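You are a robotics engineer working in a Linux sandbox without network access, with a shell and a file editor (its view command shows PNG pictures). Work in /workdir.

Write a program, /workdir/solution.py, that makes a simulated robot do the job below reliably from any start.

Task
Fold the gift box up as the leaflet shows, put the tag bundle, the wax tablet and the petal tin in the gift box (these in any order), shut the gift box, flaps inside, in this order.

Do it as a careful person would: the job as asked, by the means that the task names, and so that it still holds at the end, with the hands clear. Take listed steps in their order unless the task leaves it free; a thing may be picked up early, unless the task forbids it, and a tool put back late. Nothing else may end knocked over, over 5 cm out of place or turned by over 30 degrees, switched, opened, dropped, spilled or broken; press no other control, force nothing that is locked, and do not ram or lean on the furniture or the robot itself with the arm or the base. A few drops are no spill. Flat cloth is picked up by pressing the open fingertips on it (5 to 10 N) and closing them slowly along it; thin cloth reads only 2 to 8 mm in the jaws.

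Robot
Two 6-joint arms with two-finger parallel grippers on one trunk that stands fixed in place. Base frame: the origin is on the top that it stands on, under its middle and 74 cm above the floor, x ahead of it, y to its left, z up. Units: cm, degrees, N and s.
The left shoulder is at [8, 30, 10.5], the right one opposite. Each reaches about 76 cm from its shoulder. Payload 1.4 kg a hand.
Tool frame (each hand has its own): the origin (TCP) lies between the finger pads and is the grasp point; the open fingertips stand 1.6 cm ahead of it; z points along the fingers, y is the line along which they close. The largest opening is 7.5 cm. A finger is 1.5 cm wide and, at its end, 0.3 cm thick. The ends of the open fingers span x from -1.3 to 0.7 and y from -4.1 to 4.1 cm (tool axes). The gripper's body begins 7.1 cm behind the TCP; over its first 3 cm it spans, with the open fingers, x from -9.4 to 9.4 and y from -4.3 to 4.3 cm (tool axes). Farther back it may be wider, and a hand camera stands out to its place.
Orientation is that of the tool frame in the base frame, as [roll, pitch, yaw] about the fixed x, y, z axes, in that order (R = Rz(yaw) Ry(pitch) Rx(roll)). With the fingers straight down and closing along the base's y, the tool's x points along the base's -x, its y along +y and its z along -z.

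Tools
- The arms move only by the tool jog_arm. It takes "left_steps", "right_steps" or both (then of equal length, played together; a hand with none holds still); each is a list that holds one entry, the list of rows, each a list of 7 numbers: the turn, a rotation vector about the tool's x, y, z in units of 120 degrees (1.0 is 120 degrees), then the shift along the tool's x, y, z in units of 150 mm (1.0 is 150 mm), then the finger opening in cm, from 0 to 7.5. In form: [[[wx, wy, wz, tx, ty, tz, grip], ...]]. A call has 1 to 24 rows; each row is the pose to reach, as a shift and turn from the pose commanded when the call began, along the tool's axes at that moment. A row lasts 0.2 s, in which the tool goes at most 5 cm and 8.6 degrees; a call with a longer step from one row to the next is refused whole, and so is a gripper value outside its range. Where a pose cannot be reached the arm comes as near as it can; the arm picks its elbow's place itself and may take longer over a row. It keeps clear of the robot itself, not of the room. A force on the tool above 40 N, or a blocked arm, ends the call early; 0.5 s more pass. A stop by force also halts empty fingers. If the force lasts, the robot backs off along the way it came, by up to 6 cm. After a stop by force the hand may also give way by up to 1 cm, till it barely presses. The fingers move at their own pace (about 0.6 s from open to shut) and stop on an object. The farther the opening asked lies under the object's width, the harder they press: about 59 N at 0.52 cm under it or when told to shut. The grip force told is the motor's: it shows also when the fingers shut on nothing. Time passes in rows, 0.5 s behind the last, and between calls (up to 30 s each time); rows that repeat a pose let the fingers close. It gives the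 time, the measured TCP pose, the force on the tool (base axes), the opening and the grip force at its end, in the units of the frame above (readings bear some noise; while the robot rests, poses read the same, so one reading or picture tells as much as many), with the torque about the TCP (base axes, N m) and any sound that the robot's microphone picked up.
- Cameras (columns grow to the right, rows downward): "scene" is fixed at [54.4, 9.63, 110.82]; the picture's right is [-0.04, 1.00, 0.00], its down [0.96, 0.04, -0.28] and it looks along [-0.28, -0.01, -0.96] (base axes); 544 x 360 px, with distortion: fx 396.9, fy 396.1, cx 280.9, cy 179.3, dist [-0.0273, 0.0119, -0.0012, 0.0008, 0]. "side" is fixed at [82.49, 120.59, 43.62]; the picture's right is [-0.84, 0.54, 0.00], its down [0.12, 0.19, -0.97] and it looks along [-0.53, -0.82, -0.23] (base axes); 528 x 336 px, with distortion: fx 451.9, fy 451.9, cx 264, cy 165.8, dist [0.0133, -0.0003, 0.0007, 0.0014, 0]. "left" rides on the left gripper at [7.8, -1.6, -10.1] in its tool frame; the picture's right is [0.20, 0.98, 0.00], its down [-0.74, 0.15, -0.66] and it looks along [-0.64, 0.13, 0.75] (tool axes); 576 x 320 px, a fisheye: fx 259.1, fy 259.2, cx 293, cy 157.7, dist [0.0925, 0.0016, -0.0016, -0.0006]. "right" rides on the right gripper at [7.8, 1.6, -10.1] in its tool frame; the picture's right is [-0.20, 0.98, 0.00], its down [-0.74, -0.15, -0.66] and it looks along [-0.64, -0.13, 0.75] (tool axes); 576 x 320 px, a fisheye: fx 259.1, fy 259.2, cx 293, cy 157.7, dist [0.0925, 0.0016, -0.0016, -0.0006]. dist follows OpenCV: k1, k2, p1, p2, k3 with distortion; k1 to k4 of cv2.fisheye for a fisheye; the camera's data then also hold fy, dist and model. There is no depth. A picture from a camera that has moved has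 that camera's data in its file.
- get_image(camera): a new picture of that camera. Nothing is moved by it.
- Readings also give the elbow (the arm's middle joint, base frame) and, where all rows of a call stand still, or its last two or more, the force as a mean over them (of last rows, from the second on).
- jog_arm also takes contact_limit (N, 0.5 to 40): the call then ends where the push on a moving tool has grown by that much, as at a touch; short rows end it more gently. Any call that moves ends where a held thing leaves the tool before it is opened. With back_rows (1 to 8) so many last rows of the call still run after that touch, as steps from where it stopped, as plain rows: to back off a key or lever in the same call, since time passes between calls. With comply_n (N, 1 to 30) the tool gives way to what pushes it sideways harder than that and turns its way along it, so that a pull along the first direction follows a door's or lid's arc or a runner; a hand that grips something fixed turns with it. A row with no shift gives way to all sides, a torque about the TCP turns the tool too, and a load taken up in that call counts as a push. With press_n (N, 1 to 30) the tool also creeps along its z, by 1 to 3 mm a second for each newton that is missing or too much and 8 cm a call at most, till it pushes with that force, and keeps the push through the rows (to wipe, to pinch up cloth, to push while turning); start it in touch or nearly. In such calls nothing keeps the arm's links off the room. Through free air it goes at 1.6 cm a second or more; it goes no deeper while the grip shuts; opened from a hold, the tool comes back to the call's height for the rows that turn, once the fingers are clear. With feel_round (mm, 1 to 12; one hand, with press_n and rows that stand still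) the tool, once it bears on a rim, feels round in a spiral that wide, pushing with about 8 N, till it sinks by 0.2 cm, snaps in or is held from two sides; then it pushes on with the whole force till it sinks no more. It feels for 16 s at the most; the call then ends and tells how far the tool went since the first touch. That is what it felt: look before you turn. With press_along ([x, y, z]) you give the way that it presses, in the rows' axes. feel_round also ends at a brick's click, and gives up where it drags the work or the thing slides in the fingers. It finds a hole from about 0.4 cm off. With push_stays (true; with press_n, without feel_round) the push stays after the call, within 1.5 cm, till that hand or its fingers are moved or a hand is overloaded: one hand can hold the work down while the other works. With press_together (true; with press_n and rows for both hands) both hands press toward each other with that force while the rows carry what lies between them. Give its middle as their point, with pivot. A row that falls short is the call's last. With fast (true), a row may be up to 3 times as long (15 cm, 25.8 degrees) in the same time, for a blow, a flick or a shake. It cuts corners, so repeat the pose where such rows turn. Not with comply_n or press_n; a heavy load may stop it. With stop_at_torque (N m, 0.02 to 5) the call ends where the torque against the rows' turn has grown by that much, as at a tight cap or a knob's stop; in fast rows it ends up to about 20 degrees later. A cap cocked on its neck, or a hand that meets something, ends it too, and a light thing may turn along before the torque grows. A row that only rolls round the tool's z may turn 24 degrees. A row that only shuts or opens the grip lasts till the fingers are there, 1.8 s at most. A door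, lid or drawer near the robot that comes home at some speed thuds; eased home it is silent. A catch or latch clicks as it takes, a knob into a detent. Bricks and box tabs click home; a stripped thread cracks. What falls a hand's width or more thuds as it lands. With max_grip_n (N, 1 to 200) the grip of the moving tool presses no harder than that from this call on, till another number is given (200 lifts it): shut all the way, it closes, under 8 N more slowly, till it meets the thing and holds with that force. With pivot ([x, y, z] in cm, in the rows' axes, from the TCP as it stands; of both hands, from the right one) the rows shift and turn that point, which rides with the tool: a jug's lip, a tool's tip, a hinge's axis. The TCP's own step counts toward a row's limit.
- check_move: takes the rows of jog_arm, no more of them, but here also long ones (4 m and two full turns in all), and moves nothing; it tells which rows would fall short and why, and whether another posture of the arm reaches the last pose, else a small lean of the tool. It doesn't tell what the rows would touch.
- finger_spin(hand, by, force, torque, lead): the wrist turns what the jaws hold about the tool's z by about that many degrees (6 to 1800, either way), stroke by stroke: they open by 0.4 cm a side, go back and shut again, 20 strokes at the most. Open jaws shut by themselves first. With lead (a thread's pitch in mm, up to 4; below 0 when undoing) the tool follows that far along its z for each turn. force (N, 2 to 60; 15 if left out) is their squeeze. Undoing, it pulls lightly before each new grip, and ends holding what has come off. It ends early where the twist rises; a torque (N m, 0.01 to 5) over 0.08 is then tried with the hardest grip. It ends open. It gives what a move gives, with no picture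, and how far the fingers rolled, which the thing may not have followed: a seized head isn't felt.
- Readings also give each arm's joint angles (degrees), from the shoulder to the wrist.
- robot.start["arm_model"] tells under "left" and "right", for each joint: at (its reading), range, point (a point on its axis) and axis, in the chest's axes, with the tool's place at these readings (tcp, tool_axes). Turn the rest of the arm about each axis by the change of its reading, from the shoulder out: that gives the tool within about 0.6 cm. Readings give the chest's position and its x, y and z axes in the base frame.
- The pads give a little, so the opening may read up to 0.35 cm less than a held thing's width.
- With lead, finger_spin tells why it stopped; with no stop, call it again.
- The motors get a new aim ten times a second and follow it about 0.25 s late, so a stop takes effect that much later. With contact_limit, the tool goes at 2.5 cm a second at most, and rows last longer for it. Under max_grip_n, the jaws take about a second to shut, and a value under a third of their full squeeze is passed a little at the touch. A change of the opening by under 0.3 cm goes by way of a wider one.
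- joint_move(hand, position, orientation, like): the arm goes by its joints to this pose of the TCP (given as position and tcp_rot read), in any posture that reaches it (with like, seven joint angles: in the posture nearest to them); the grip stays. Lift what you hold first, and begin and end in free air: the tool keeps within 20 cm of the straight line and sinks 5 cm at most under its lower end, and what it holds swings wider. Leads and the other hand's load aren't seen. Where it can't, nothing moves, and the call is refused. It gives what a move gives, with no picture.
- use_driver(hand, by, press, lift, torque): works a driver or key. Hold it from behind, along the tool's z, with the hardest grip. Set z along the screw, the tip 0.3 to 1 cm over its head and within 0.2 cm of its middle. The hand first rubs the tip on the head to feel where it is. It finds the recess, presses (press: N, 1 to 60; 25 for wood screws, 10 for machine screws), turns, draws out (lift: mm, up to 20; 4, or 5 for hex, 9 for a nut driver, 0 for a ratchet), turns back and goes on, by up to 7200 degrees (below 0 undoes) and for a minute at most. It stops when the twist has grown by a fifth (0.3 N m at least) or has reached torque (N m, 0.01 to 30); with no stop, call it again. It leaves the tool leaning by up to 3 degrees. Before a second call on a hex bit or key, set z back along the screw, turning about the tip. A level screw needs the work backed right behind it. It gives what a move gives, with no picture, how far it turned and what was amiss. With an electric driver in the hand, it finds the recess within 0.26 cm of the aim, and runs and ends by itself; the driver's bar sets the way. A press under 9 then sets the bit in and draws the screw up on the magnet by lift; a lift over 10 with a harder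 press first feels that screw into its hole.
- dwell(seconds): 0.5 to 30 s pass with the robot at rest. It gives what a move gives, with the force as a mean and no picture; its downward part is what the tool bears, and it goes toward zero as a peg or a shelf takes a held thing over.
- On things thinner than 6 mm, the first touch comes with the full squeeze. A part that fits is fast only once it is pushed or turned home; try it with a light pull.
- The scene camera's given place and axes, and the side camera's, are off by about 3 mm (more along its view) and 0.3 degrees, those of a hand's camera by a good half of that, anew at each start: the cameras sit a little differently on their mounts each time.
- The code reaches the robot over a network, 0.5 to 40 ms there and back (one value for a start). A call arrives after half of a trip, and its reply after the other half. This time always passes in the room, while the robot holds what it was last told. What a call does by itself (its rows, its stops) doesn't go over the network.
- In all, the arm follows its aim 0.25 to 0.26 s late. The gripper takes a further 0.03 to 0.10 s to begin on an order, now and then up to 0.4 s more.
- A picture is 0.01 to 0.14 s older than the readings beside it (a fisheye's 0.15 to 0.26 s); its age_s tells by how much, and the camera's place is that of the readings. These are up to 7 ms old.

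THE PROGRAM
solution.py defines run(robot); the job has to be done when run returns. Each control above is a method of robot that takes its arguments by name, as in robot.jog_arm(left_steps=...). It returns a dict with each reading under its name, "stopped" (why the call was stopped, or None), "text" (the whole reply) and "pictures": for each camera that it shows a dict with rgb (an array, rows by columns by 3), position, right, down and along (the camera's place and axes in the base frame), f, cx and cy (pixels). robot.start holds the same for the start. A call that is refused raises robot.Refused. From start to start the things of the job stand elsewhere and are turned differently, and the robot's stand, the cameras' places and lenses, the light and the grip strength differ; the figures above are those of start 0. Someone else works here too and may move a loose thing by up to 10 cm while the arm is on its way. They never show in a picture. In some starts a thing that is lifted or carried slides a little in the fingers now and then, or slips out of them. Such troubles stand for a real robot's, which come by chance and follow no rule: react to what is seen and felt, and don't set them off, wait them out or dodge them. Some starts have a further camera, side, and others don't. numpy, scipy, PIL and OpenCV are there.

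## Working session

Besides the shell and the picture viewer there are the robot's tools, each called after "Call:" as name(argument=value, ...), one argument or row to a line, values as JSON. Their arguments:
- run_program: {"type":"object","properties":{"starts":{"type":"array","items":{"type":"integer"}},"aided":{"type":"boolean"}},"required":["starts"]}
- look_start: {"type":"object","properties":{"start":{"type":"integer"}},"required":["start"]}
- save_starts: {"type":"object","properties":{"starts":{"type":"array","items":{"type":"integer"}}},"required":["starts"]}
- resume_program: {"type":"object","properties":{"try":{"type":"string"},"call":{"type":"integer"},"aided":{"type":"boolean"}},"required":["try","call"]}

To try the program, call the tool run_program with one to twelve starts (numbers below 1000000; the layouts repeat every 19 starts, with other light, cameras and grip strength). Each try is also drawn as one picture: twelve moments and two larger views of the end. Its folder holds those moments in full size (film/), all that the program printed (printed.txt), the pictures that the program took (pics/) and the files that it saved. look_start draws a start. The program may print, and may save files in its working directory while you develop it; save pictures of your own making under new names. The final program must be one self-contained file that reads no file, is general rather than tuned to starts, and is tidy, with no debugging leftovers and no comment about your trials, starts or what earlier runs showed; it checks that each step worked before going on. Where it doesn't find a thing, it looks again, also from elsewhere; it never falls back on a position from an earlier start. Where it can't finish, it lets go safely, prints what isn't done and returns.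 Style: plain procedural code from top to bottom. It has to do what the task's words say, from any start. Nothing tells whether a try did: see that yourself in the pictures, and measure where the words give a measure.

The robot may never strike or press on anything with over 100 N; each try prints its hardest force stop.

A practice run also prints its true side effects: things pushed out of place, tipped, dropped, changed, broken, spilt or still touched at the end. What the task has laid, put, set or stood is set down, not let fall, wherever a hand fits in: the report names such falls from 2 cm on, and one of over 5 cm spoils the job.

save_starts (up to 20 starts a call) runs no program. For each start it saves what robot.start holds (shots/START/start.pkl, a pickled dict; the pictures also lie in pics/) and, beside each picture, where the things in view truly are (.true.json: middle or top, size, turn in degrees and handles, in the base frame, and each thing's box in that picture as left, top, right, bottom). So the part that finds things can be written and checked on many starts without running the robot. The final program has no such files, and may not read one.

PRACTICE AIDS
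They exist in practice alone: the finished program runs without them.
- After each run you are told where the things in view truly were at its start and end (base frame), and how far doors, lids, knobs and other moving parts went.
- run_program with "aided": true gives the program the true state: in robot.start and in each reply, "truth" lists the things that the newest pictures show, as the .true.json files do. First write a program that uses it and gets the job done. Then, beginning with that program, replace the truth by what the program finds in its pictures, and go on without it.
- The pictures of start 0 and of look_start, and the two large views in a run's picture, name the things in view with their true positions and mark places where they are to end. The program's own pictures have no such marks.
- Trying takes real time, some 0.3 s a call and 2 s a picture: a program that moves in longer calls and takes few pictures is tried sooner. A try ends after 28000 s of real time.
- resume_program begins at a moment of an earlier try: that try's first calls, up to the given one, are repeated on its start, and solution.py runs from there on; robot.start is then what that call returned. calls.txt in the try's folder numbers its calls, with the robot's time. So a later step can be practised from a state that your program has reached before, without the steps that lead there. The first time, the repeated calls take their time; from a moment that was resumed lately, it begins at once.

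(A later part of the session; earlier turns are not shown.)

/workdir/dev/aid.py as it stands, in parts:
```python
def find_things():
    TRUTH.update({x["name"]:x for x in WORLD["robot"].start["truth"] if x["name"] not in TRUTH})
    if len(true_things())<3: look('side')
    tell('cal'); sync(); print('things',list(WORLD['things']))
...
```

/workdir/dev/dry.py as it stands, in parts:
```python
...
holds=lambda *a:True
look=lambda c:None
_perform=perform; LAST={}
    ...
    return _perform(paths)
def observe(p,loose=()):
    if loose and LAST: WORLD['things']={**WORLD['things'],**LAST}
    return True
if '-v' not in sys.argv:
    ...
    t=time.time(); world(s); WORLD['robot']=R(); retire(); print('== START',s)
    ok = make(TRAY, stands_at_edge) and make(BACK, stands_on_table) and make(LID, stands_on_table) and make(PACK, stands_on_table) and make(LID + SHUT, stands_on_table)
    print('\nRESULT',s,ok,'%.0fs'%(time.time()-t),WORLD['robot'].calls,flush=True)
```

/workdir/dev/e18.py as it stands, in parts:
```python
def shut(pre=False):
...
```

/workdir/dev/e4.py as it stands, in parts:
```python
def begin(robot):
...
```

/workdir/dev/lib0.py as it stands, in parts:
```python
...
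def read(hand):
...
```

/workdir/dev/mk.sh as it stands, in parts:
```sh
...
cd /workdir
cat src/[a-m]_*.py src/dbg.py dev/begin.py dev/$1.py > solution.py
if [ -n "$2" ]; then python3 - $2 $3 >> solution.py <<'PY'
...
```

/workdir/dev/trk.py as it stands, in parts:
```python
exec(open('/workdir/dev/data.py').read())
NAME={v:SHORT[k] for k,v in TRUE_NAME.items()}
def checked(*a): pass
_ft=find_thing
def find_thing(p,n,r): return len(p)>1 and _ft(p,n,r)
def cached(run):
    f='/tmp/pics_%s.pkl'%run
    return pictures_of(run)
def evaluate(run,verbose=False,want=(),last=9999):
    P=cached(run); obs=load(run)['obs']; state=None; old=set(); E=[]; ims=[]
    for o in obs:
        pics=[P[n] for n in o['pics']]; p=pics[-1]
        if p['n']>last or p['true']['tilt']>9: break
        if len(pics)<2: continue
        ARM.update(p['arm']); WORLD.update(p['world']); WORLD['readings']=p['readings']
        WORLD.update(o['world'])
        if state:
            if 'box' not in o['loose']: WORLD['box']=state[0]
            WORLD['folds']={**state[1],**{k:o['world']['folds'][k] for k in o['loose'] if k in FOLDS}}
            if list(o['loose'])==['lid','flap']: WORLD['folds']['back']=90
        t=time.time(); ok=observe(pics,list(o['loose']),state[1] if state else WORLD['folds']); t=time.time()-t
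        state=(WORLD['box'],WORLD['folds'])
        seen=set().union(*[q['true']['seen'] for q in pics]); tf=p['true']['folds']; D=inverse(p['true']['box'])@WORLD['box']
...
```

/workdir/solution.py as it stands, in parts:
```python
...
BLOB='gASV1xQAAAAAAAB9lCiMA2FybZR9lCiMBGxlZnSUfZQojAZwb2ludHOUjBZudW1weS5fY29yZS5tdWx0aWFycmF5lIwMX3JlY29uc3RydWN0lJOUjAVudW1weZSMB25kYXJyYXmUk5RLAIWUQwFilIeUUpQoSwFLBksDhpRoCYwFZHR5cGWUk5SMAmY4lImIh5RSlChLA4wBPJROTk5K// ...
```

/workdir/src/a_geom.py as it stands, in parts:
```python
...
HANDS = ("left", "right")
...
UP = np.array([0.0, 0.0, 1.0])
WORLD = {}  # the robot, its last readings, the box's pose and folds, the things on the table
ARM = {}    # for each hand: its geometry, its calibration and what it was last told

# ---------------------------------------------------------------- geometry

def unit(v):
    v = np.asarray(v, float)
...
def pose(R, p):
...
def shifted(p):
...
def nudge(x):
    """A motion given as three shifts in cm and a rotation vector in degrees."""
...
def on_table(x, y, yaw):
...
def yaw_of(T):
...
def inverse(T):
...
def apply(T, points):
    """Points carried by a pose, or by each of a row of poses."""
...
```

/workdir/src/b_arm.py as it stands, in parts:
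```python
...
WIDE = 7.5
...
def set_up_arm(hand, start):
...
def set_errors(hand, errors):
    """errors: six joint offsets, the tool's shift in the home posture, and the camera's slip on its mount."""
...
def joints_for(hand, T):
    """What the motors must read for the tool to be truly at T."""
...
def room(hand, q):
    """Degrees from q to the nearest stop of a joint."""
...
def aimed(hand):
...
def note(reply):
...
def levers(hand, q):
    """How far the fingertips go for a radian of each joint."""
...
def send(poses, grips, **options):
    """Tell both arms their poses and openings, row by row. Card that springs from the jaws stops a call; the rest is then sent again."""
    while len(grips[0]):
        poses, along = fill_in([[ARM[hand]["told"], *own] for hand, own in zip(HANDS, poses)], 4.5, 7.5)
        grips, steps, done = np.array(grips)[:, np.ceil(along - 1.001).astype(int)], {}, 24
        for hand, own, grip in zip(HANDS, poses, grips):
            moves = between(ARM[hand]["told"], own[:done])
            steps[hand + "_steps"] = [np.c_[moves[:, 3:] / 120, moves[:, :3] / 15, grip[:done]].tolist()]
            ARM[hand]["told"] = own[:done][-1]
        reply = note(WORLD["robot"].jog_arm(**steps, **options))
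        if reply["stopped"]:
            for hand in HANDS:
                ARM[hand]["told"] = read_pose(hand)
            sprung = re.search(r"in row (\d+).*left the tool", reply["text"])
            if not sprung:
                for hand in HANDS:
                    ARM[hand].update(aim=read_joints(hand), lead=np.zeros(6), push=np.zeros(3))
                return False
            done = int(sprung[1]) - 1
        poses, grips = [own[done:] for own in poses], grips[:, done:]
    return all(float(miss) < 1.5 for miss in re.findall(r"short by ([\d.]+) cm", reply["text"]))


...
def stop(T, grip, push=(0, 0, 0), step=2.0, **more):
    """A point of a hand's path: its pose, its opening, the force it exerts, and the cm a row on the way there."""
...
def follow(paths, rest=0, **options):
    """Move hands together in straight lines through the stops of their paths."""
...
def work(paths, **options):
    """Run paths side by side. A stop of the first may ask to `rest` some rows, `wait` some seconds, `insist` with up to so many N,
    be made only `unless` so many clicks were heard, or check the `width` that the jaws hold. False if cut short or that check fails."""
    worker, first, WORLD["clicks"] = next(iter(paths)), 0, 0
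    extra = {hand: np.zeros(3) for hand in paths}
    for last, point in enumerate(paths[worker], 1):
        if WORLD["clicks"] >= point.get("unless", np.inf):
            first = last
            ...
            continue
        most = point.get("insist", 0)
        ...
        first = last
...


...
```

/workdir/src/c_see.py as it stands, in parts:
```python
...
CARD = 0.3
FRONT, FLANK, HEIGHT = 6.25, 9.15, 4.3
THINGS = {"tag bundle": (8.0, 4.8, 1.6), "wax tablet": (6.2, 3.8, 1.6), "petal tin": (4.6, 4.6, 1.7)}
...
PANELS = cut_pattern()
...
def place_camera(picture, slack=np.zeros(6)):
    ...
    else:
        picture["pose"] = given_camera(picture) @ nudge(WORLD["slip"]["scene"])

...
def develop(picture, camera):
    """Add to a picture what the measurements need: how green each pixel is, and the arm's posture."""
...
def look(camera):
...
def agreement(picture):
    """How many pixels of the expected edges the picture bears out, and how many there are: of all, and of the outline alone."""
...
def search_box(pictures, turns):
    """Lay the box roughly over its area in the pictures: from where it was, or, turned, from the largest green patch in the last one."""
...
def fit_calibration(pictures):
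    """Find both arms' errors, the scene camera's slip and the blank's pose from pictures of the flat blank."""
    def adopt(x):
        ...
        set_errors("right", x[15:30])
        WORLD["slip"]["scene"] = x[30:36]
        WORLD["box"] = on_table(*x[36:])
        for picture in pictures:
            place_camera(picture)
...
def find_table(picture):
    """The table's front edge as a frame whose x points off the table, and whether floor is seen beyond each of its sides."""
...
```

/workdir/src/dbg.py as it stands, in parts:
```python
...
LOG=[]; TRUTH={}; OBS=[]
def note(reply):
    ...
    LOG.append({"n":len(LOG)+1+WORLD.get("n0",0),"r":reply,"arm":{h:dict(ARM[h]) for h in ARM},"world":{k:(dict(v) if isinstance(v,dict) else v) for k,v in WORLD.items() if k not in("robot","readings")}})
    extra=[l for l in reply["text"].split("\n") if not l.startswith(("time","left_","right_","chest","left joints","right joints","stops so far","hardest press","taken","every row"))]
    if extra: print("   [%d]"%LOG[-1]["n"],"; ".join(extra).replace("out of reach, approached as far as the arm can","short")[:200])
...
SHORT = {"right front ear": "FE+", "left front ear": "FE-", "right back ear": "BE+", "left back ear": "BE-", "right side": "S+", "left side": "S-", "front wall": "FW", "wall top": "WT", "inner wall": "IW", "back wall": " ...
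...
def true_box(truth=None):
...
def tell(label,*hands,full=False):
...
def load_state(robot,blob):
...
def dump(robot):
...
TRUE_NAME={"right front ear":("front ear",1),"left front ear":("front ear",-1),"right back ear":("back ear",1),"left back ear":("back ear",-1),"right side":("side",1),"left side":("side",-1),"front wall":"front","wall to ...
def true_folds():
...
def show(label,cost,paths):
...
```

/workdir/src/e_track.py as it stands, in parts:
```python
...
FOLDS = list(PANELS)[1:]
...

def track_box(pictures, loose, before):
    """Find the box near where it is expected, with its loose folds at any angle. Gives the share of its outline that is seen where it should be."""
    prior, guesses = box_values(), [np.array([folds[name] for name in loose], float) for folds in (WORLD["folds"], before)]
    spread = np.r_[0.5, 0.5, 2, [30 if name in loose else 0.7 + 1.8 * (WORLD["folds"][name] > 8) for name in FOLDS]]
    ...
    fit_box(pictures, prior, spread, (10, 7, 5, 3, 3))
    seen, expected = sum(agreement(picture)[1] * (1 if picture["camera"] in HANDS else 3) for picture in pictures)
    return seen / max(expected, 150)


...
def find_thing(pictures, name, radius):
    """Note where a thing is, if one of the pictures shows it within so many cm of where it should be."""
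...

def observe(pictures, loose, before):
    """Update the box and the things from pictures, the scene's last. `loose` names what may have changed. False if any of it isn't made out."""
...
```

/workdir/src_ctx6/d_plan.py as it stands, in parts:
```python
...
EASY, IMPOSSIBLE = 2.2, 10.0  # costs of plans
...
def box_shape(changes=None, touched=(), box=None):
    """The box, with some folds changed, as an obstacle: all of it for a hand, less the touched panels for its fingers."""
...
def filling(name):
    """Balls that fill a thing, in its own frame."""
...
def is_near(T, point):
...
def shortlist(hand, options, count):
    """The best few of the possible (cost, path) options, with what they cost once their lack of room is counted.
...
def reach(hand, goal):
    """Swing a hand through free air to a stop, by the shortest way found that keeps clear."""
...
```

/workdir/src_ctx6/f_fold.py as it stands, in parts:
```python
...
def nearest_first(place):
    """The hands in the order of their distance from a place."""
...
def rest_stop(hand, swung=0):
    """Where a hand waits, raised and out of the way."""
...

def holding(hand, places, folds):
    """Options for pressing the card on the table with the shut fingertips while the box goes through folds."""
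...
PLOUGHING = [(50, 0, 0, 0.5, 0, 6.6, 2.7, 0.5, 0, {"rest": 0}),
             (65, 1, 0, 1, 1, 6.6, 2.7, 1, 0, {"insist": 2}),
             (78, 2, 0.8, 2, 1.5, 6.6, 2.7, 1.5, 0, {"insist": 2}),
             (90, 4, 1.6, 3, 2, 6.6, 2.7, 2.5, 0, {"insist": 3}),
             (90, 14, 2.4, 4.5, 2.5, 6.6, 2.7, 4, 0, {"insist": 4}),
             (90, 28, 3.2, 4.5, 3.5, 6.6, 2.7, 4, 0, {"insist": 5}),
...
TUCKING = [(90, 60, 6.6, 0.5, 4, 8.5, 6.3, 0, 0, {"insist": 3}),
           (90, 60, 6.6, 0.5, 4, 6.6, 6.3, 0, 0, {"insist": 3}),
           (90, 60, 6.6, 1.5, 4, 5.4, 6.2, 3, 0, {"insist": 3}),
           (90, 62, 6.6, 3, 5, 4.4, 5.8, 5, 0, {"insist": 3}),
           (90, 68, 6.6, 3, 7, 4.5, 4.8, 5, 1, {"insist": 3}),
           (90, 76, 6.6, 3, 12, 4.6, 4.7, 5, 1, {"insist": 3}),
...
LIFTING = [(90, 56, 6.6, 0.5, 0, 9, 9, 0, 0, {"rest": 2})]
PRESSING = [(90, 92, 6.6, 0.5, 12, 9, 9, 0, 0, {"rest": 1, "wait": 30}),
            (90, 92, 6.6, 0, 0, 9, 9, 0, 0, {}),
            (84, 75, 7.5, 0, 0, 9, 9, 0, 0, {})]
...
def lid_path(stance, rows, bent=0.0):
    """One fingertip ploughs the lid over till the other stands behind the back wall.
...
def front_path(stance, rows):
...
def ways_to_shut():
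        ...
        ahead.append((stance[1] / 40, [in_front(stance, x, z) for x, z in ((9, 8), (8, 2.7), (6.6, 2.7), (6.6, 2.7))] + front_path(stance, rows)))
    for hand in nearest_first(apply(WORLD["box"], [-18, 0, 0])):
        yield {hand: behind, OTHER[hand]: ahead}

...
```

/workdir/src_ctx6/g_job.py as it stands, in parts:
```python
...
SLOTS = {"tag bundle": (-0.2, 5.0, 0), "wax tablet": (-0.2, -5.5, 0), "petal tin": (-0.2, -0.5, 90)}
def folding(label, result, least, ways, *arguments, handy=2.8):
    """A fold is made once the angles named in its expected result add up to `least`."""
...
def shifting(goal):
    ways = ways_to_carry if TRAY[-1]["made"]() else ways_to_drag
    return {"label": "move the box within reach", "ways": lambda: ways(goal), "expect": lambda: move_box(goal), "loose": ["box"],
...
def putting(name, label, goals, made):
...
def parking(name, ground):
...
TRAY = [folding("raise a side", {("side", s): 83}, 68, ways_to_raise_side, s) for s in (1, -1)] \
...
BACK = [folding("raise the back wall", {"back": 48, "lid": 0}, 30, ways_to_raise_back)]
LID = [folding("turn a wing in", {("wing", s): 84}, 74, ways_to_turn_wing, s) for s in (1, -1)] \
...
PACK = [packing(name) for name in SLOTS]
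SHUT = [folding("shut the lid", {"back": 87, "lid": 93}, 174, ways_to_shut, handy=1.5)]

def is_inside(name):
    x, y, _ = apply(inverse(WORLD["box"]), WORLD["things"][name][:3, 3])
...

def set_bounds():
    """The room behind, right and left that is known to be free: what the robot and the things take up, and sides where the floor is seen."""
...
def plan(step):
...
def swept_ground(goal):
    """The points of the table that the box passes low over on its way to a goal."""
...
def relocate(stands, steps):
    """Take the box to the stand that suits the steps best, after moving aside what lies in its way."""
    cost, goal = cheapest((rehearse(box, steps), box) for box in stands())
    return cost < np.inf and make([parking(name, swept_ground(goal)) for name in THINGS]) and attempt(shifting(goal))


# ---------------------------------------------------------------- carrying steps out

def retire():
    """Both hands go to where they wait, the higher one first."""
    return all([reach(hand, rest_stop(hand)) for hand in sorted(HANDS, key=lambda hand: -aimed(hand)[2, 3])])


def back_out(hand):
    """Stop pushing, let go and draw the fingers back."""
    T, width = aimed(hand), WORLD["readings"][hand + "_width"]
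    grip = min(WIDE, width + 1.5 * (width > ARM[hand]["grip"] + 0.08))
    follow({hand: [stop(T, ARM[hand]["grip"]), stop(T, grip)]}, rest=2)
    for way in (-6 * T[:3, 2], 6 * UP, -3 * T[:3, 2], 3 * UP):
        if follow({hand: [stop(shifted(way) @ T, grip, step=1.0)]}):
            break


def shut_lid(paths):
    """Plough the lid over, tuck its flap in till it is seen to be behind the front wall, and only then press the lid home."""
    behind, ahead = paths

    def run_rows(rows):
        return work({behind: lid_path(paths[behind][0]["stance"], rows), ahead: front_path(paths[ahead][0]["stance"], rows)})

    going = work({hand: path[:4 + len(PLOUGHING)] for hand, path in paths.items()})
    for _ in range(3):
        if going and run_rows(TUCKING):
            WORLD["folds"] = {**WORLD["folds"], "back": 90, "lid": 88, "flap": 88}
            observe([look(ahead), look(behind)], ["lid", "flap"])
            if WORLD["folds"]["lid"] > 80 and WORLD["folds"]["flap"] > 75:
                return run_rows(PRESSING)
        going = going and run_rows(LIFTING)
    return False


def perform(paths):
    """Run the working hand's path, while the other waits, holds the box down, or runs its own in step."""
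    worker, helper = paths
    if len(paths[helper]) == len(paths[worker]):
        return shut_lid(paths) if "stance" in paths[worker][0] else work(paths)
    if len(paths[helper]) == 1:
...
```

View /workdir/start0/pics/000_scene.png

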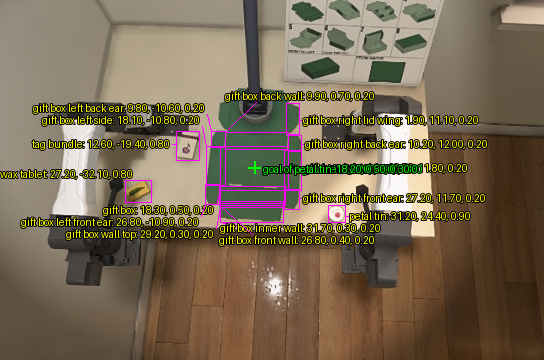

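```bash
cd /workdir && cat dev/lay.py; ls runs/042_start6; cat runs/038_start6/printed.txt | head -120 | cut -c1-170
```

```text
exec(open('/workdir/dev/off.py').read())
def layout(s):
    th={}
    for f in glob.glob('/workdir/shots/%d/pics/*.true.json'%s):
        for t in json.load(open(f))['things']: th[t['name']]=t
    return true_box(list(th.values())),th
def setup(s):
    st=pickle.load(open('/workdir/shots/%d/start.pkl'%s,'rb'))
    WORLD.update(readings=dict(st), slip={"scene": np.zeros(6), "side": np.zeros(6)}, folds={})
    for h in HANDS: set_up_arm(h,st)
    WORLD['box']=layout(s)[0]
    return st
def world(s):
    st=setup(s); WORLD['folds']={n:0. for n in PANELS}
    WORLD['table'],WORLD['open']=find_table(develop(st['pictures']['scene'],'scene'))
    WORLD['things']={n:on_table(*t['centre'][:2],t['yaw']+90) for n,t in layout(s)[1].items() if n in THINGS}
    set_bounds(); return st
calls.txt
film
film.png
log.pkl
pics
printed.txt
solution.py
   [27] right hand short: row 15 (row 15: the arm would meet the robot's body; short by 1.1 cm and 6.0 degrees); the right forearm leant on something, up to 6 N
   [28] the right forearm leant on something, up to 6 N
   resync right [-0.1  -0.1   0.13  1.3  -0.28 -2.09]
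cal 12 2235 [ 0.24 -0.29  0.03  0.06  0.82 -2.84 -0.06 -0.23 -0.44] [ 0.5   0.26 -0.14 -0.64  1.22  0.38  0.13  0.16 -0.36]
[35] cal:
things ['tag bundle', 'wax tablet', 'petal tin']
PLAN raise a side inf
   rehearse [29.3  1.5] 0 [0.2 0.2 0.5 1.2 0.5 1.2 0.1 2.  1.6]
PLAN move the petal tin aside 1.65 | l az-64 dip90 cam116 itself 1.1 | r az1 dip70 cam-179 joints 1.2 | gap 30.4
[38]   2: | l tip(-1.6 23.2 0.3) d(0.0 0.2 -0.1) F(-1 -0 1) w7.20
[39]   3: | l tip(-1.7 23.1 0.3) d(-0.1 0.0 -0.1) F(-1 -0 -0) w4.80
[40]   12: | l tip(4.2 39.3 3.0) d(-0.2 0.2 -0.0) F(4 -0 0) w4.51
[41]   14: | l tip(4.1 39.1 0.2) d(-0.3 -0.1 -0.2) F(-1 2 4) w4.51
[42]   15: | l tip(4.4 39.2 0.3) d(-0.0 -0.0 -0.1) F(-1 0 -3) w5.11
[43]   16: | l tip(4.4 39.2 7.4) d(-0.0 -0.0 0.0) F(0 -1 -2) w5.11
[46] after move the petal tin aside:
PLAN move the box within reach 0.36 | l az-68 dip65 cam112 | r az92 dip80 cam162 | gap 7.0
[51]   3: | l tip(-1.1 7.9 0.2) d(-0.1 0.4 -0.1) F(-1 -0 17) | r tip(-1.1 -7.5 0.2) d(-0.1 -0.0 -0.1) F(-1 2 12)
[53]   7: box(9.2 9.2 4.1) | l tip(0.3 9.5 0.1) d(-0.5 0.4 -0.2) F(-7 -2 11) | r tip(-0.8 -7.2 0.1) d(-0.9 -1.3 -0.3) F(-8 -8 10)
[54]   8: box(9.4 9.4 4.3) | l tip(0.3 9.4 0.1) d(-0.4 0.5 -0.2) F(0 -3 11) | r tip(-0.7 -7.1 0.1) d(-0.7 -1.1 -0.2) F(-5 -6 8)
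[55]   11: box(9.6 9.5 4.3) | l tip(0.5 8.7 5.3) d(0.0 -0.1 0.0) F(-1 -1 -4) | r tip(0.0 -6.1 5.5) d(0.3 0.1 0.2) F(-0 1 -4)
[60] after move the box within reach:
PLAN raise a side inf
   rehearse [29.3  1.5] 0 [0.2 0.2 0.5 1.2 0.5 1.2 0.1 2.  1.6]
PLAN move the box within reach 0.34 | l az-50 dip80 cam-149 | r az84 dip65 cam-96 | gap 5.6
[65]   3: | l tip(-1.4 8.0 -0.2) d(-0.4 0.5 -0.5) F(-1 0 12) | r tip(-1.3 -7.6 0.3) d(-0.3 -0.1 0.0) F(1 0 13)
[66]   7: box(1.1 1.1 -1.5) | l tip(-1.1 8.3 -0.2) d(-0.2 0.6 -0.5) F(-7 -2 7) | r tip(-1.3 -7.3 0.3) d(-0.2 -0.0 0.0) F(-5 -8 10)
[67]   8: box(1.1 1.1 -1.5) | l tip(-1.1 8.2 -0.1) d(-0.2 0.6 -0.4) F(1 -3 6) | r tip(-1.2 -7.4 0.3) d(-0.1 -0.1 0.0) F(1 0 11)
[68]   11: box(1.1 1.1 -1.5) | l tip(-0.8 7.3 5.3) d(0.1 -0.3 0.0) F(-0 1 -2) | r tip(-0.7 -7.0 5.6) d(0.4 0.4 0.3) F(0 1 -4)
[73] after move the box within reach:
PLAN raise a side 0.35 | l az-90 dip45 cam180 table 1.3 | r az49 dip62 cam-131 | gap 9.5
   resync right [-0.2   0.45 -0.16 -0.95  0.14  0.45]
[81]   10: FE+=-3 BE+=-3 S+=136 | l tip(4.2 6.7 1.7) d(-0.1 0.0 -0.4) F(1 5 8)
[83]   14: FE+=-1 BE+=-1 S+=83 | l tip(4.4 11.7 6.8) d(0.2 0.1 -0.2) F(-1 -2 -1)
   resync right [ 0.   -0.53 -0.37  0.84 -0.68  0.44]
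[90] after raise a side: S+=83
PLAN raise a side 0.16 | r az90 dip45 cam180 | l az-53 dip75 cam81 | gap 9.0
[97]   10: box(0.4 0.4 3.2) FE-=-2 BE-=-2 S-=136 | r tip(3.9 -7.1 1.7) d(0.3 0.1 -0.4) F(1 -6 8)
[99]   14: box(0.5 0.6 3.5) FE-=-1 BE-=-1 S-=82 | r tip(3.7 -12.0 7.1) d(0.5 0.3 0.1) F(-0 1 -2)
[105] after raise a side: S+=83 S-=82
PLAN turn an ear in 0.47 | l az-90 dip83 cam-180 | r az66 dip75 cam-114 | gap 6.1
[111]   2: | l tip(9.0 9.4 2.2) d(-0.1 0.0 -0.0) F(0 1 3) w4.01
[112]   3: | l tip(9.0 9.3 2.2) d(-0.1 -0.1 0.0) F(-8 4 1) w0.18
[114]   10: tilt1 FE+=139 | l tip(3.5 7.0 2.7) d(0.0 -0.3 0.3) F(5 -3 3) w0.20
[116]   13: FE+=83 | l tip(6.4 6.2 2.7) d(0.0 -0.1 0.1) F(-6 4 -1) w0.17
[117]   14: | l tip(6.4 6.2 2.7) d(0.0 -0.0 0.1) F(-4 3 -0) w1.97
[118]   15: | l tip(6.5 7.0 6.8) d(0.1 0.2 -0.2) F(-1 -0 -3) w1.97
[124] after turn an ear in: FE+=82 S+=82 S-=82
PLAN turn an ear in 1.13 | l az-26 dip73 cam2 | r az105 dip50 cam-22 | gap 3.2
[132]   2: box(0.1 0.2 0.0) | l tip(-8.6 9.4 2.0) d(-0.0 0.2 -0.1) F(-2 -1 2) w3.98
[133]   3: box(0.1 0.2 0.0) BE+=0 | l tip(-8.6 9.0 2.1) d(-0.0 -0.2 -0.1) F(1 -5 -1) w0.21
   [134] the left forearm leant on something, up to 40 N; hardest press of base, trunk or arm so far: 36 N; stopped in row 19 (right hand): the arm was blocked (forearm o
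[134]   10: box(-0.8 2.7 9.4) tilt3 BE+=68 S+=85 BW=-5 LID=3 W-=1 | l tip(-6.9 6.5 2.9) d(0.0 0.0 0.0) F(1 -6 -0) w0.21
   FAILED
   [135] hardest press of base, trunk or arm so far: 36 N
   [136] hardest press of base, trunk or arm so far: 36 N
   [137] right hand short: row 2 (row 2: the arm would meet the other arm; short by 0.4 cm and 1.0 degrees); hardest press of base, trunk or arm so far: 36 N
   [138] hardest press of base, trunk or arm so far: 36 N
   [141] hardest press of base, trunk or arm so far: 36 N
   resync left [-0.04 -0.43  0.34  1.37  0.79  1.96]
   [142] hardest press of base, trunk or arm so far: 36 N
   [143] hardest press of base, trunk or arm so far: 36 N
   [144] hardest press of base, trunk or arm so far: 36 N
   resync right [-0.61  0.14 -0.35 -3.36 -1.19  0.39]
   [145] hardest press of base, trunk or arm so far: 36 N
[146] after turn an ear in: FE+=82 BE+=34 S+=82 S-=82 BW=-1 W-=1
PLAN turn an ear in 0.49 | l az-90 dip82 cam33 | r az57 dip62 cam156 | gap 5.9
   [147] hardest press of base, trunk or arm so far: 36 N
   [148] hardest press of base, trunk or arm so far: 36 N
   [149] hardest press of base, trunk or arm so far: 36 N
   [152] hardest press of base, trunk or arm so far: 36 N
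   [153] hardest press of base, trunk or arm so far: 36 N
[153]   2: LID=1 | l tip(-8.5 7.6 2.3) d(0.0 -0.1 -0.2) F(1 -0 3) w4.02
   [154] hardest press of base, trunk or arm so far: 36 N
[154]   3: | l tip(-8.3 7.5 2.3) d(0.2 -0.2 -0.1) F(2 -5 -0) w0.19
   [155] hardest press of base, trunk or arm so far: 36 N
   [156] hardest press of base, trunk or arm so far: 36 N
[156]   9: BE+=140 | l tip(-3.5 7.3 2.3) d(-0.1 -0.1 -0.2) F(3 -4 1) w0.19
   [157] hardest press of base, trunk or arm so far: 36 N
   [158] hardest press of base, trunk or arm so far: 36 N
[158]   12: BE+=84 BW=-0 | l tip(-6.3 6.2 2.5) d(0.0 -0.1 -0.1) F(2 -5 0) w0.19
   [159] hardest press of base, trunk or arm so far: 36 N
[159]   13: | l tip(-6.2 6.2 2.6) d(0.0 -0.1 -0.1) F(-0 -4 0) w2.02
   [160] hardest press of base, trunk or arm so far: 36 N
[160]   14: | l tip(-6.3 6.9 7.1) d(0.0 -0.1 0.1) F(-2 0 -4) w2.02
   [161] hardest press of base, trunk or arm so far: 36 N
   [164] hardest press of base, trunk or arm so far: 36 N
   [165] hardest press of base, trunk or arm so far: 36 N
[166] after turn an ear in: FE+=82 BE+=83 S+=81 S-=82 W-=1
PLAN turn an ear in 0.90 | r az90 dip82 cam180 joints 0.6 | l az-83 dip75 cam143 | gap 5.6
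   [167] hardest press of base, trunk or arm so far: 36 N
   [168] hardest press of base, trunk or arm so far: 36 N
   [171] hardest press of base, trunk or arm so far: 36 N
   [172] hardest press of base, trunk or arm so far: 36 N
[172]   2: | r tip(9.1 -9.6 2.5) d(-0.0 -0.2 0.3) F(-0 -1 3) w4.02
   [173] hardest press of base, trunk or arm so far: 36 N
[173]   3: FE-=0 | r tip(9.1 -9.3 2.5) d(-0.0 0.1 0.3) F(-4 -2 1) w0.19
   [174] hardest press of base, trunk or arm so far: 36 N
   [175] hardest press of base, trunk or arm so far: 36 N
[175]   10: tilt1 FE-=140 S-=83 | r tip(3.6 -7.4 3.1) d(0.0 -0.1 0.6) F(4 4 5) w0.20
   [176] hardest press of base, trunk or arm so far: 36 N
   [177] hardest press of base, trunk or arm so far: 36 N
[177]   13: FE-=84 | r tip(6.3 -6.2 3.0) d(-0.1 -0.0 0.3) F(-7 -5 -1) w0.18
   [178] hardest press of base, trunk or arm so far: 36 N
[178]   14: S-=82 | r tip(6.4 -6.2 2.8) d(-0.0 -0.0 0.2) F(-6 -3 -0) w1.95
   [179] hardest press of base, trunk or arm so far: 36 N
[179]   15: | r tip(6.4 -6.8 6.7) d(-0.0 0.1 -0.4) F(-1 1 -3) w1.95
   [180] hardest press of base, trunk or arm so far: 36 N
   [183] hardest press of base, trunk or arm so far: 36 N
   [184] hardest press of base, trunk or arm so far: 36 N
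[185] after turn an ear in: FE+=82 FE-=83 BE+=83 S+=81 S-=82 W-=1
PLAN turn an ear in 1.33 | r az90 dip82 cam-22 joints 0.6 | l az-123 dip62 cam8 | gap 4.0
   [186] hardest press of base, trunk or arm so far: 36 N
   [187] hardest press of base, trunk or arm so far: 36 N
   [188] hardest press of base, trunk or arm so far: 36 N
   [189] hardest press of base, trunk or arm so far: 36 N
   [192] hardest press of base, trunk or arm so far: 36 N
   [193] hardest press of base, trunk or arm so far: 36 N
[193]   2: | r tip(-8.9 -8.4 2.1) d(-0.1 -0.2 -0.3) F(1 -2 3) w3.97
   [194] hardest press of base, trunk or arm so far: 36 N
```

```bash
cd /workdir && cp -r src src_ctx7 && python3 - <<'EOF'
import re
def sub(f,a,b,n=1):
    s=open(f).read(); assert s.count(a)>=1,(f,a); open(f,'w').write(s.replace(a,b) if n==0 else s.replace(a,b,n))
# e_track: observe
s=open('src/e_track.py').read()
s=s[:s.index('def observe(')]+'''# ---------------------------------------------------------------- taking stock

# The folds that a locked front wall holds fast.
LOCKED = {"top": 78, "inner": 101, ("side", 1): 89, ("side", -1): 89, ("front ear", 1): 90, ("front ear", -1): 90}


def is_tray():
    """Only a locked front wall stays upright."""
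    return WORLD["folds"]["front"] > 78


def is_inside(name):
    x, y, _ = apply(inverse(WORLD["box"]), WORLD["things"][name][:3, 3])
    return abs(x) < FRONT and abs(y) < FLANK


def move_box(box):
    """Note that the box, and what is in it, now stands there."""
    change = box @ inverse(WORLD["box"])
    WORLD["things"] = {name: change @ T if is_inside(name) else T for name, T in WORLD["things"].items()}
    WORLD["box"] = box


def find_box(pictures, loose, before):
    """Find the box as it is expected; failing that, elsewhere, then folded as before, then folded anyhow."""
    box, folds, bent = WORLD["box"], WORLD["folds"], [name for name in loose if name in FOLDS]
    best = (0.66, box, folds)
    for turns, start, names, enough in (((-40, -20, 0, 20, 40) * ("box" in loose), folds, bent, 0.85), (range(-80, 81, 20), folds, bent, 0.8),
                                        (range(-80, 81, 20), before, bent, 0.7), (range(-80, 81, 20), before, FOLDS, 0.7)):
        WORLD.update(box=box, folds=start)
        if turns:
            search_box(pictures, turns)
        share = track_box(pictures, names, before)
        if share < 0.85: print("   share", "%.2f" % share)  # DEV
        if share > best[0] + 0.04:
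            best = (share, WORLD["box"], WORLD["folds"])
        if best[0] > enough:
            break
    if best[1] is not WORLD["box"]:
        WORLD.update(box=best[1], folds=best[2])
        track_box(pictures, [], before)
    WORLD.update(box=box, folds=best[2])
    move_box(best[1])
    if is_tray():
        WORLD["folds"] = {**WORLD["folds"], **LOCKED}
    return best[0] > 0.7


def observe(pictures, loose, before):
    """Update the box and the things from pictures, the scene's last. `loose` names what may have changed. False if any of it isn't made out."""
    expected = dict(WORLD)  # DEV
    seen = find_box(pictures, loose, before)
    found = [name for name in THINGS if (name in loose or not is_inside(name)) and find_thing(pictures[(name in loose) - 1:], name, 13)]
    seen = all([name in found or find_thing(pictures[::-1], name, 65) for name in loose if name in THINGS]) and seen
    checked(pictures, loose, expected, before, seen)  # DEV
    return seen
'''
open('src/e_track.py','w').write(s)

sub('src/c_see.py','nudge(WORLD["slip"]["scene"])','nudge(WORLD["slip"])')
sub('src/c_see.py','''        WORLD["slip"]["scene"] = x[30:36]
        WORLD["box"] = on_table(*x[36:])
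''','''        WORLD.update(slip=x[30:36], box=on_table(*x[36:]))
''')
sub('src/b_arm.py','worker, first, WORLD["clicks"] = next(iter(paths)), 0, 0','worker, first = next(iter(paths)), 0')

g='src/g_job.py'
sub(g,'ways_to_carry if TRAY[-1]["made"]() else','ways_to_carry if is_tray() else')
s=open(g).read()
a=s.index('def is_inside(name)'); b=s.index('def set_bounds')
s=s[:a]+s[b:]
s=s[:s.index('# ---------------------------------------------------------------- carrying steps out')]+'''# ---------------------------------------------------------------- carrying steps out

def retire():
    """Both hands go to where they wait, the higher one first."""
    done = [reach(hand, rest_stop(hand)) for hand in sorted(HANDS, key=lambda hand: -aimed(hand)[2, 3])]
    for hand in HANDS:
        ARM[hand]["slack"] = np.zeros(6)
    return all(done)


def views(hand, count):
    """Stops with ample room from which a hand's camera sees the box, in postures as unlike each other as can be."""
    chance, shape = np.random.default_rng(0), box_shape()
    target = apply(WORLD["box"], [-3, 0, shape[0].maxes[2]])
    R, distances = Rotation.from_quat(chance.normal(size=(4000, 4))).as_matrix(), chance.uniform(20, 38, 4000)
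    sights = np.outer(distances, [-0.35, 0, 0.94]) + ARM[hand]["mount"][:3, 3]
    tools = pose(R, target + chance.normal(0, [3, 3, 0], (4000, 3)) - np.einsum("nij,nj->ni", R, sights))
    good = (room(hand, joints_for(hand, tools)) > 12) & (tools[:, 2, 3] > target[2] + 9) & (tools[:, 2, 2] < -0.5)
    options = [(distance / 100, [stop(T, WIDE, shape=shape)]) for distance, T in zip(distances[good], tools[good])]
    stops = [path[0] for cost, path in shortlist(hand, options, 8 * count) if cost < 1.5]
    postures, chosen = np.array([joints_for(hand, point["pose"]) * [1, 1, 1, 1, 1, 0.6] for point in stops]), [0] * bool(stops)
    while len(chosen) < min(count, len(stops)):
        chosen.append(cdist(postures, postures[chosen]).min(1).argmax())
    return [stops[k] for k in sorted(chosen, key=lambda k: postures[k, 5])]


def look_round(count):
    """Pictures by each hand from so many sides of the box, and of the scene with each arm swung aside and with both at rest."""
    by_hand, scenes = [], []
    for hand in HANDS:
        retire()
        by_hand += [look(hand) for point in views(hand, count) if reach(hand, point)]
        scenes += [look("scene") for swung in (-45,) if reach(hand, rest_stop(hand, swung))]
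    retire()
    return by_hand + scenes + [look("scene")]


def examine(pictures, loose, before):
    """Take stock from these pictures and the scene's; failing that, look again from elsewhere."""
    return observe(pictures + [look("scene")], loose, before) or observe(look_round(2), loose, before)


def back_out(hand):
    """Stop pushing, set down a thing that is held, let go and draw the fingers back."""
    T, width = aimed(hand), WORLD["readings"][hand + "_width"]
    grip = min(WIDE, width + 1.5 * (width > ARM[hand]["grip"] + 0.08))
    if width > ARM[hand]["grip"] + 3:
        T = shifted((1.3 - T[2, 3]) * UP) @ T
    follow({hand: [stop(T, ARM[hand]["grip"], step=0.6)]}, rest=1)
    T = aimed(hand)
    follow({hand: [stop(T, grip)]}, rest=2)
    for way in (-6 * T[:3, 2], 6 * UP, -3 * T[:3, 2], 3 * UP):
        if follow({hand: [stop(shifted(way) @ T, grip, step=1.0)]}):
            break


def shut_lid(paths):
    """Plough the lid over, tuck its flap in till it is seen to be behind the front wall, and only then press the lid home."""
    behind, ahead = paths

    def run_rows(rows):
        return work({behind: lid_path(paths[behind][0]["stance"], rows), ahead: front_path(paths[ahead][0]["stance"], rows)})

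    going = work({hand: path[:4 + len(PLOUGHING)] for hand, path in paths.items()})
    for _ in range(3):
        if going and run_rows(TUCKING):
            WORLD["folds"] = {**WORLD["folds"], "back": 90, "lid": 88, "flap": 88}
            observe([look(ahead), look(behind), look("scene")], ["lid", "flap"], WORLD["folds"])
            if WORLD["folds"]["lid"] > 80 and WORLD["folds"]["flap"] > 75:
                return run_rows(PRESSING)
        going = going and run_rows(LIFTING)
    return False


def perform(paths):
    """Run the working hand's path, while the other waits, holds the box down, or runs its own in step."""
    worker, helper = paths
    if len(paths[helper]) == len(paths[worker]):
        return shut_lid(paths) if "stance" in paths[worker][0] else work(paths)
    if len(paths[helper]) == 1:
        return work({worker: paths[worker]}, max_grip_n=25 if "thing" in paths[worker][0] else 200)
    return follow({helper: paths[helper]}) and work({worker: paths[worker]}, max_grip_n=200) and follow({helper: paths[helper][-2::-1]})


def approach(step, limit):
    """Bring the hands to a step and look again from there, till its plan begins where they are. Gives that plan, if one costs less than the limit."""
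    seen = False
    for _ in range(5):
        cost, paths = plan(step)
        if _ != 1: show(step["label"], cost, paths)  # DEV
        if cost >= limit:
            break
        if seen and all(is_near(aimed(hand), path[0]) for hand, path in paths.items()):
            return paths
        seen = retire() and all(reach(hand, paths[hand][0]) for hand in reversed(paths))
        pictures = [look(hand) for hand in paths if len(paths[hand]) > 1]
        seen = examine(pictures, [name for name in step["loose"] if name in THINGS], WORLD["folds"]) and seen
        for picture in pictures:
            ARM[picture["camera"]]["slack"] = picture["slack"]
    retire()
    return None


def attempt(step, limit=IMPOSSIBLE):
    """Run a step and look at what came of it. False if there is no way to do it, or its outcome isn't made out."""
    paths = approach(step, limit)
    if not paths:
        return False
    before, busy = WORLD["folds"], [hand for hand in paths if len(paths[hand]) > 1]
    WORLD["clicks"] *= is_tray()
    if not perform(paths):
        print("   FAILED")  # DEV
        for hand in busy:
            back_out(hand)
    pictures = [look(hand) for hand in busy]
    retire()
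    step["expect"]()
    seen = examine(pictures, step["loose"], before)
    tell("after " + step["label"], full=True)  # DEV
    for hand in busy:
        ARM[hand]["failed"] = [] if step["made"]() else [*ARM[hand]["failed"], inverse(WORLD["box"]) @ paths[hand][0]["pose"]]
    if not seen:
        raise Unfinished("could not see what came of trying to " + step["label"])
    return True


def make(steps, stands=None):
    """Make the steps in their order, each till it is seen to be made. Where the hands can't get at one, the box goes to another stand."""
    tries = [0] * len(steps)
    while due := [k for k, step in enumerate(steps) if not step["made"]()]:
        step, tries[due[0]] = steps[due[0]], tries[due[0]] + 1
        choosy = stands and tries[due[0]] == 1
        if tries[due[0]] > 5 or not (attempt(step, step["handy"] if choosy else IMPOSSIBLE)
                                     or stands and relocate(stands, [steps[k] for k in due]) or choosy):
            raise Unfinished("could not " + step["label"])


# ---------------------------------------------------------------- the job

def calibrate():
    """Look at the flat blank from all round, to learn where the hands truly are. Gives the pictures once they all agree."""
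    for _ in range(3):
        pictures = look_round(6)
        search_box(pictures[-1:], range(-180, 180, 15))
        fit_calibration(pictures)
        print("cal", len(pictures), np.array([outline_share([picture]) for picture in pictures]), ARM["left"]["errors"][:9], ARM["right"]["errors"][:9])  # DEV
        if all(outline_share([picture]) > 0.6 for picture in pictures):
            return pictures
        for hand in HANDS:
            set_errors(hand, np.zeros(15))
    raise Unfinished("could not make out the flat gift box")


def survey(robot):
    """Find the blank, the table's edge and the things."""
    WORLD.update(robot=robot, readings=dict(robot.start), slip=np.zeros(6), box=np.eye(4), folds=dict.fromkeys(FOLDS, 0.0), things={}, clicks=0)
    for hand in HANDS:
        set_up_arm(hand, robot.start)
    scene = develop(robot.start["pictures"]["scene"], "scene")
    search_box([scene], range(-180, 180, 15))
    WORLD["table"], WORLD["open"] = find_table(scene)
    set_bounds()
    pictures = calibrate()
    for name in THINGS:
        if not (find_thing(pictures[::-1], name, 65) or find_thing([look(hand) for hand in HANDS] + look_round(3)[::-1], name, 65)):
            raise Unfinished("could not find the " + name)
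    checked(pictures, list(THINGS), dict(WORLD), WORLD["folds"], True)  # DEV
    set_bounds()


def run(robot):
    try:
        survey(robot)
        make(TRAY, stands_at_edge)
        for steps in (BACK, LID, PACK, PACK + LID + SHUT):
            make(steps, stands_on_table)
        print("Done: the gift box is folded, packed and shut.")
    except (Unfinished, robot.Refused) as reason:
        print("Not done: %s." % reason)
'''
open(g,'w').write(s)
sub(g,'''    return cost < np.inf and make([parking(name, swept_ground(goal)) for name in THINGS]) and attempt(shifting(goal))''',
'''    if cost == np.inf:
        return False
    make([parking(name, swept_ground(goal)) for name in THINGS])
    return attempt(shifting(goal))''')
sub('src/e_track.py','''    seen, expected = sum(agreement(picture)[1] * (1 if picture["camera"] in HANDS else 3) for picture in pictures)
    return seen / max(expected, 150)
''','''    return outline_share(pictures)
''')
sub('src/e_track.py','''def track_box(pictures, loose, before):
    """Find the box near where it is expected, with its loose folds at any angle. Gives the share of its outline that is seen where it should be."""
''','''def outline_share(pictures):
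    """The share of the box's outline that is seen where it should be."""
    seen, expected = sum(agreement(picture)[1] * (1 if picture["camera"] in HANDS else 3) for picture in pictures)
    return seen / max(expected, 150)


def track_box(pictures, loose, before):
    """Find the box near where it is expected, with its loose folds at any angle. Gives the share of its outline that is seen."""
''')
sub('src/a_geom.py','''

# ---------------------------------------------------------------- geometry''','''

class Unfinished(Exception):
    """What keeps the job from being done."""


# ---------------------------------------------------------------- geometry''')
EOF
sed -n 1,50p src/g_job.py
```

```text
# ---------------------------------------------------------------- steps
# A step has the ways to make it, notes what it is expected to bring about, and tells whether it is made.

SLOTS = {"tag bundle": (-0.2, 5.0, 0), "wax tablet": (-0.2, -5.5, 0), "petal tin": (-0.2, -0.5, 90)}


def folding(label, result, least, ways, *arguments, handy=2.8):
    """A fold is made once the angles named in its expected result add up to `least`."""
    return {"label": label, "ways": lambda: ways(*arguments), "loose": list(result), "handy": handy,
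            "expect": lambda: WORLD.update(folds={**WORLD["folds"], **result}),
            "made": lambda: sum(WORLD["folds"][name] for name in result) >= least}


def shifting(goal):
    ways = ways_to_carry if is_tray() else ways_to_drag
    return {"label": "move the box within reach", "ways": lambda: ways(goal), "expect": lambda: move_box(goal), "loose": ["box"],
            "made": lambda: is_near(WORLD["box"], {"pose": goal})}


def putting(name, label, goals, made):
    def expect():
        WORLD["things"] = {**WORLD["things"], name: goals()[0][1]}

    return {"label": label, "ways": lambda: ways_to_put(name, goals()), "expect": expect, "loose": [name], "made": made, "handy": 3.0}


def packing(name):
    return putting(name, "put the %s in" % name, lambda: [(0, WORLD["box"] @ shifted(CARD * UP) @ on_table(*SLOTS[name]))],
                   lambda: is_inside(name))


def parking(name, ground):
    return putting(name, "move the %s aside" % name, lambda: free_spots(name, ground),
                   lambda: is_inside(name) or distance_from(ground, name) > 2)


TRAY = [folding("raise a side", {("side", s): 83}, 68, ways_to_raise_side, s) for s in (1, -1)] \
    + [folding("turn an ear in", {(ear, s): 81}, 62, ways_to_turn_ear, (ear, s)) for s in (1, -1) for ear in ("front ear", "back ear")] \
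    + [folding("raise the front wall", {"front": 52, "top": 1}, 38, ways_to_raise_front),
       folding("crease the front wall's top", {"top": 47, "inner": 6}, 36, ways_to_crease_top),
       folding("lock the inner wall", {"front": 89, "top": 78, "inner": 101}, 255, ways_to_roll_wall)]
BACK = [folding("raise the back wall", {"back": 48, "lid": 0}, 30, ways_to_raise_back)]
LID = [folding("turn a wing in", {("wing", s): 84}, 74, ways_to_turn_wing, s) for s in (1, -1)] \
    + [folding("turn the flap in", {"flap": 70}, 48, ways_to_turn_flap)]
PACK = [packing(name) for name in SLOTS]
SHUT = [folding("shut the lid", {"back": 87, "lid": 93}, 174, ways_to_shut, handy=1.5)]
```

```bash
cd /workdir && grep -h -i "click" runs/0[2-4]*/printed.txt | cut -c1-140 | sort | uniq -c | sort -rn | head; python3 - <<'EOF'
def sub(f,a,b,n=1):
    s=open(f).read(); assert s.count(a)>=1,(f,a); open(f,'w').write(s.replace(a,b) if n==0 else s.replace(a,b,n))
g='src/g_job.py'
sub(g,'''        by_hand += [look(hand) for point in views(hand, count) if reach(hand, point)]
        scenes += [look("scene") for swung in (-45,) if reach(hand, rest_stop(hand, swung))]
''','''        for point in views(hand, count):
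            if reach(hand, point):
                by_hand.append(look(hand))
                if abs(ARM[hand]["aim"][0]) > 30:
                    scenes.append(look("scene"))
''')
sub(g,'''    return putting(name, "put the %s in" % name, lambda: [(0, WORLD["box"] @ shifted(CARD * UP) @ on_table(*SLOTS[name]))],
                   lambda: is_inside(name))
''','''    def is_packed():
        x, y, _ = apply(inverse(WORLD["box"]) @ WORLD["things"][name], filling(name)[:, :3]).T
        return -5.5 < x.min() and x.max() < 4.5 and np.abs(y).max() < 8

    slot = shifted(CARD * UP) @ on_table(*SLOTS[name])
    return putting(name, "put the %s in" % name, lambda: [(0, WORLD["box"] @ slot)] if stands_safely() else [], is_packed)
''')
sub(g,'''       folding("lock the inner wall", {"front": 89, "top": 78, "inner": 101}, 255, ways_to_roll_wall)]
''','''       dict(folding("lock the inner wall", {"front": 89, "top": 78, "inner": 101}, 0, ways_to_roll_wall),
            made=lambda: is_tray() and WORLD["clicks"] > 1)]
''')
sub(g,'''{"back": 87, "lid": 93}, 174, ways_to_shut''','''{"back": 87, "lid": 93}, 174, ways_to_shut''')
f='src/f_fold.py'
sub(f,'''def holding(hand''','''def stands_safely():
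    return max(map(overhang, PANELS["floor"][3])) < 3.5


def holding(hand''')
sub(f,'''    for hand in nearest_first(apply(WORLD["box"], [-18, 0, 0])):
        yield {hand: behind''','''    for hand in nearest_first(apply(WORLD["box"], [-18, 0, 0])) if stands_safely() else ():
        yield {hand: behind''')
sub('src/b_arm.py','grips, steps, done = np.array(grips)[:,','grips, steps, done = np.clip(grips, 0, WIDE)[:,')
d='src/dbg.py'
s=open(d).read()
s=s[:s.index('def find_things')]+'''NAME={v:SHORT[k] for k,v in TRUE_NAME.items()}
def true_things():
    return {n:shifted(t['foot_top_z'][0]*UP)@on_table(*t['centre'][:2],t['yaw']+90) for n,t in TRUTH.items() if n in THINGS}
def checked(pictures,loose,expected,before,seen):
    OBS.append({'pics':[p['n'] for p in pictures],'loose':loose,'before':before,'world':{k:expected[k] for k in ('box','folds','things')}})
    out="[%d] see %s%s %.2f"%(pictures[-1]['n'],"" if seen else "UNSEEN ",",".join(NAME.get(k,k[:3]) for k in loose),outline_share(pictures))
    out+="".join(" %s=%.0f"%(NAME[k],WORLD['folds'][k]) for k in loose if k in FOLDS)
    D=inverse(expected['box'])@WORLD['box']
    if np.hypot(*D[:2,3])>0.5 or abs(yaw_of(D))>2: out+=" moved(%.1f %.1f %.1f)"%(D[0,3],D[1,3],yaw_of(D))
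    for p in pictures:
        if p['camera'] in HANDS and len(pictures)<4:
            out+=" sl%s(%.1f %.1f %.1f)"%(p['camera'][0],*(WORLD['box'][:3,:3].T@(np.radians(p['slack'])@levers(p['camera'],p['joints']))))
    if TRUTH:
        D=inverse(true_box())@WORLD['box']; out+=" ERR box(%.2f %.2f %.1f)"%(D[0,3],D[1,3],yaw_of(D))
        out+="".join(" %s %.0f/%.0f"%(NAME[k],WORLD['folds'][k],v) for k,v in true_folds().items() if abs(v-WORLD['folds'][k])>5)
        for n,T in true_things().items():
            if n in WORLD['things']:
                D=inverse(T)@WORLD['things'][n]
                if n in loose or np.hypot(*D[:2,3])>0.7: out+=" %s(%.1f %.1f %.0f)"%(n[:3],D[0,3],D[1,3],yaw_of(D))
    print(out)
'''
s=s.replace('''"right joints","stops so far","hardest press","taken"''','''"right joints","stops so far","hardest press","taken"''')
open(d,'w').write(s)
open('dev/begin.py','w').write('''import builtins
DIAG=open('diag.txt','w')
def print(*a,**k):
    builtins.print(*a,**k,file=DIAG); DIAG.flush()
    if str(a[0]).startswith(('Not done','Done','cpu')): builtins.print(*a)
_run=run; _survey=survey
def survey(robot):
    if BLOB: load_state(robot,BLOB); resume()
    else: _survey(robot)
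    after_survey()
def resume(): pass
def after_survey(): pass
def run(robot):
    t=time.process_time()
    try: _run(robot)
    finally: dump(robot); print("cpu %.0f calls %d time %.0f"%(time.process_time()-t,len(LOG),WORLD["readings"]["time"]))
def sync():
    WORLD['box']=true_box(); WORLD['folds']={**WORLD['folds'],**true_folds()}; WORLD['things']={**WORLD['things'],**true_things()}
def wait(t): note(WORLD['robot'].dwell(seconds=t))
_look=look
def look(camera):
    p=_look(camera); p['n']=LOG[-1]['n']; return p
''')
open('dev/all.py','w').write('')
open('dev/sur.py','w').write('def after_survey(): raise Unfinished("survey only")\n')
sub('dev/lay.py','slip={"scene": np.zeros(6), "side": np.zeros(6)}, folds={})','slip=np.zeros(6), folds={}, clicks=0)')
sub('dev/lay.py',"{n:0. for n in PANELS}","{n:0. for n in FOLDS}")
sub('dev/dry.py','''def observe(p,loose=()):
    if loose and LAST: WORLD['things']={**WORLD['things'],**LAST}
''','''def observe(p,loose,before):
    if LAST: WORLD['things']={**WORLD['things'],**LAST}; LAST.clear()
    WORLD['clicks']=2*is_tray()
''')
sub('dev/dry.py','look=lambda c:None',"look=lambda c:{'camera':c,'slack':np.zeros(6)}")
sub('dev/dry.py','''    ok = make(TRAY, stands_at_edge) and make(BACK, stands_on_table) and make(LID, stands_on_table) and make(PACK, stands_on_table) and make(LID + SHUT, stands_on_table)
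    print('\\nRESULT',s,ok,''','''    survey=lambda r:None; R.Refused=KeyboardInterrupt; run(WORLD['robot'])
    print('RESULT',s,''')
EOF
export OMP_NUM_THREADS=1 OPENBLAS_NUM_THREADS=1; python3 dev/dry.py 0 2>&1 | tail -20 | cut -c1-400; dev/mk.sh sur
```

```text
      1    [302] heard: click, click
      1    [243] heard: click, click
      1    [212] heard: click, click
Traceback (most recent call last):
  File "/workdir/dev/dry.py", line 27, in <module>
    t=time.time(); world(s); WORLD['robot']=R(); retire(); print('== START',s)
                   ~~~~~^^^
  File "<string>", line 15, in world
  File "c_see", line 147, in develop
  File "c_see", line 110, in place_camera
  File "a_geom", line 56, in nudge
KeyError: slice(3, 6, None)Traceback (most recent call last):
  File "<stdin>", line 38, in <module>
ValueError: substring not found
cat: dev/sur.py: No such file or directory
```

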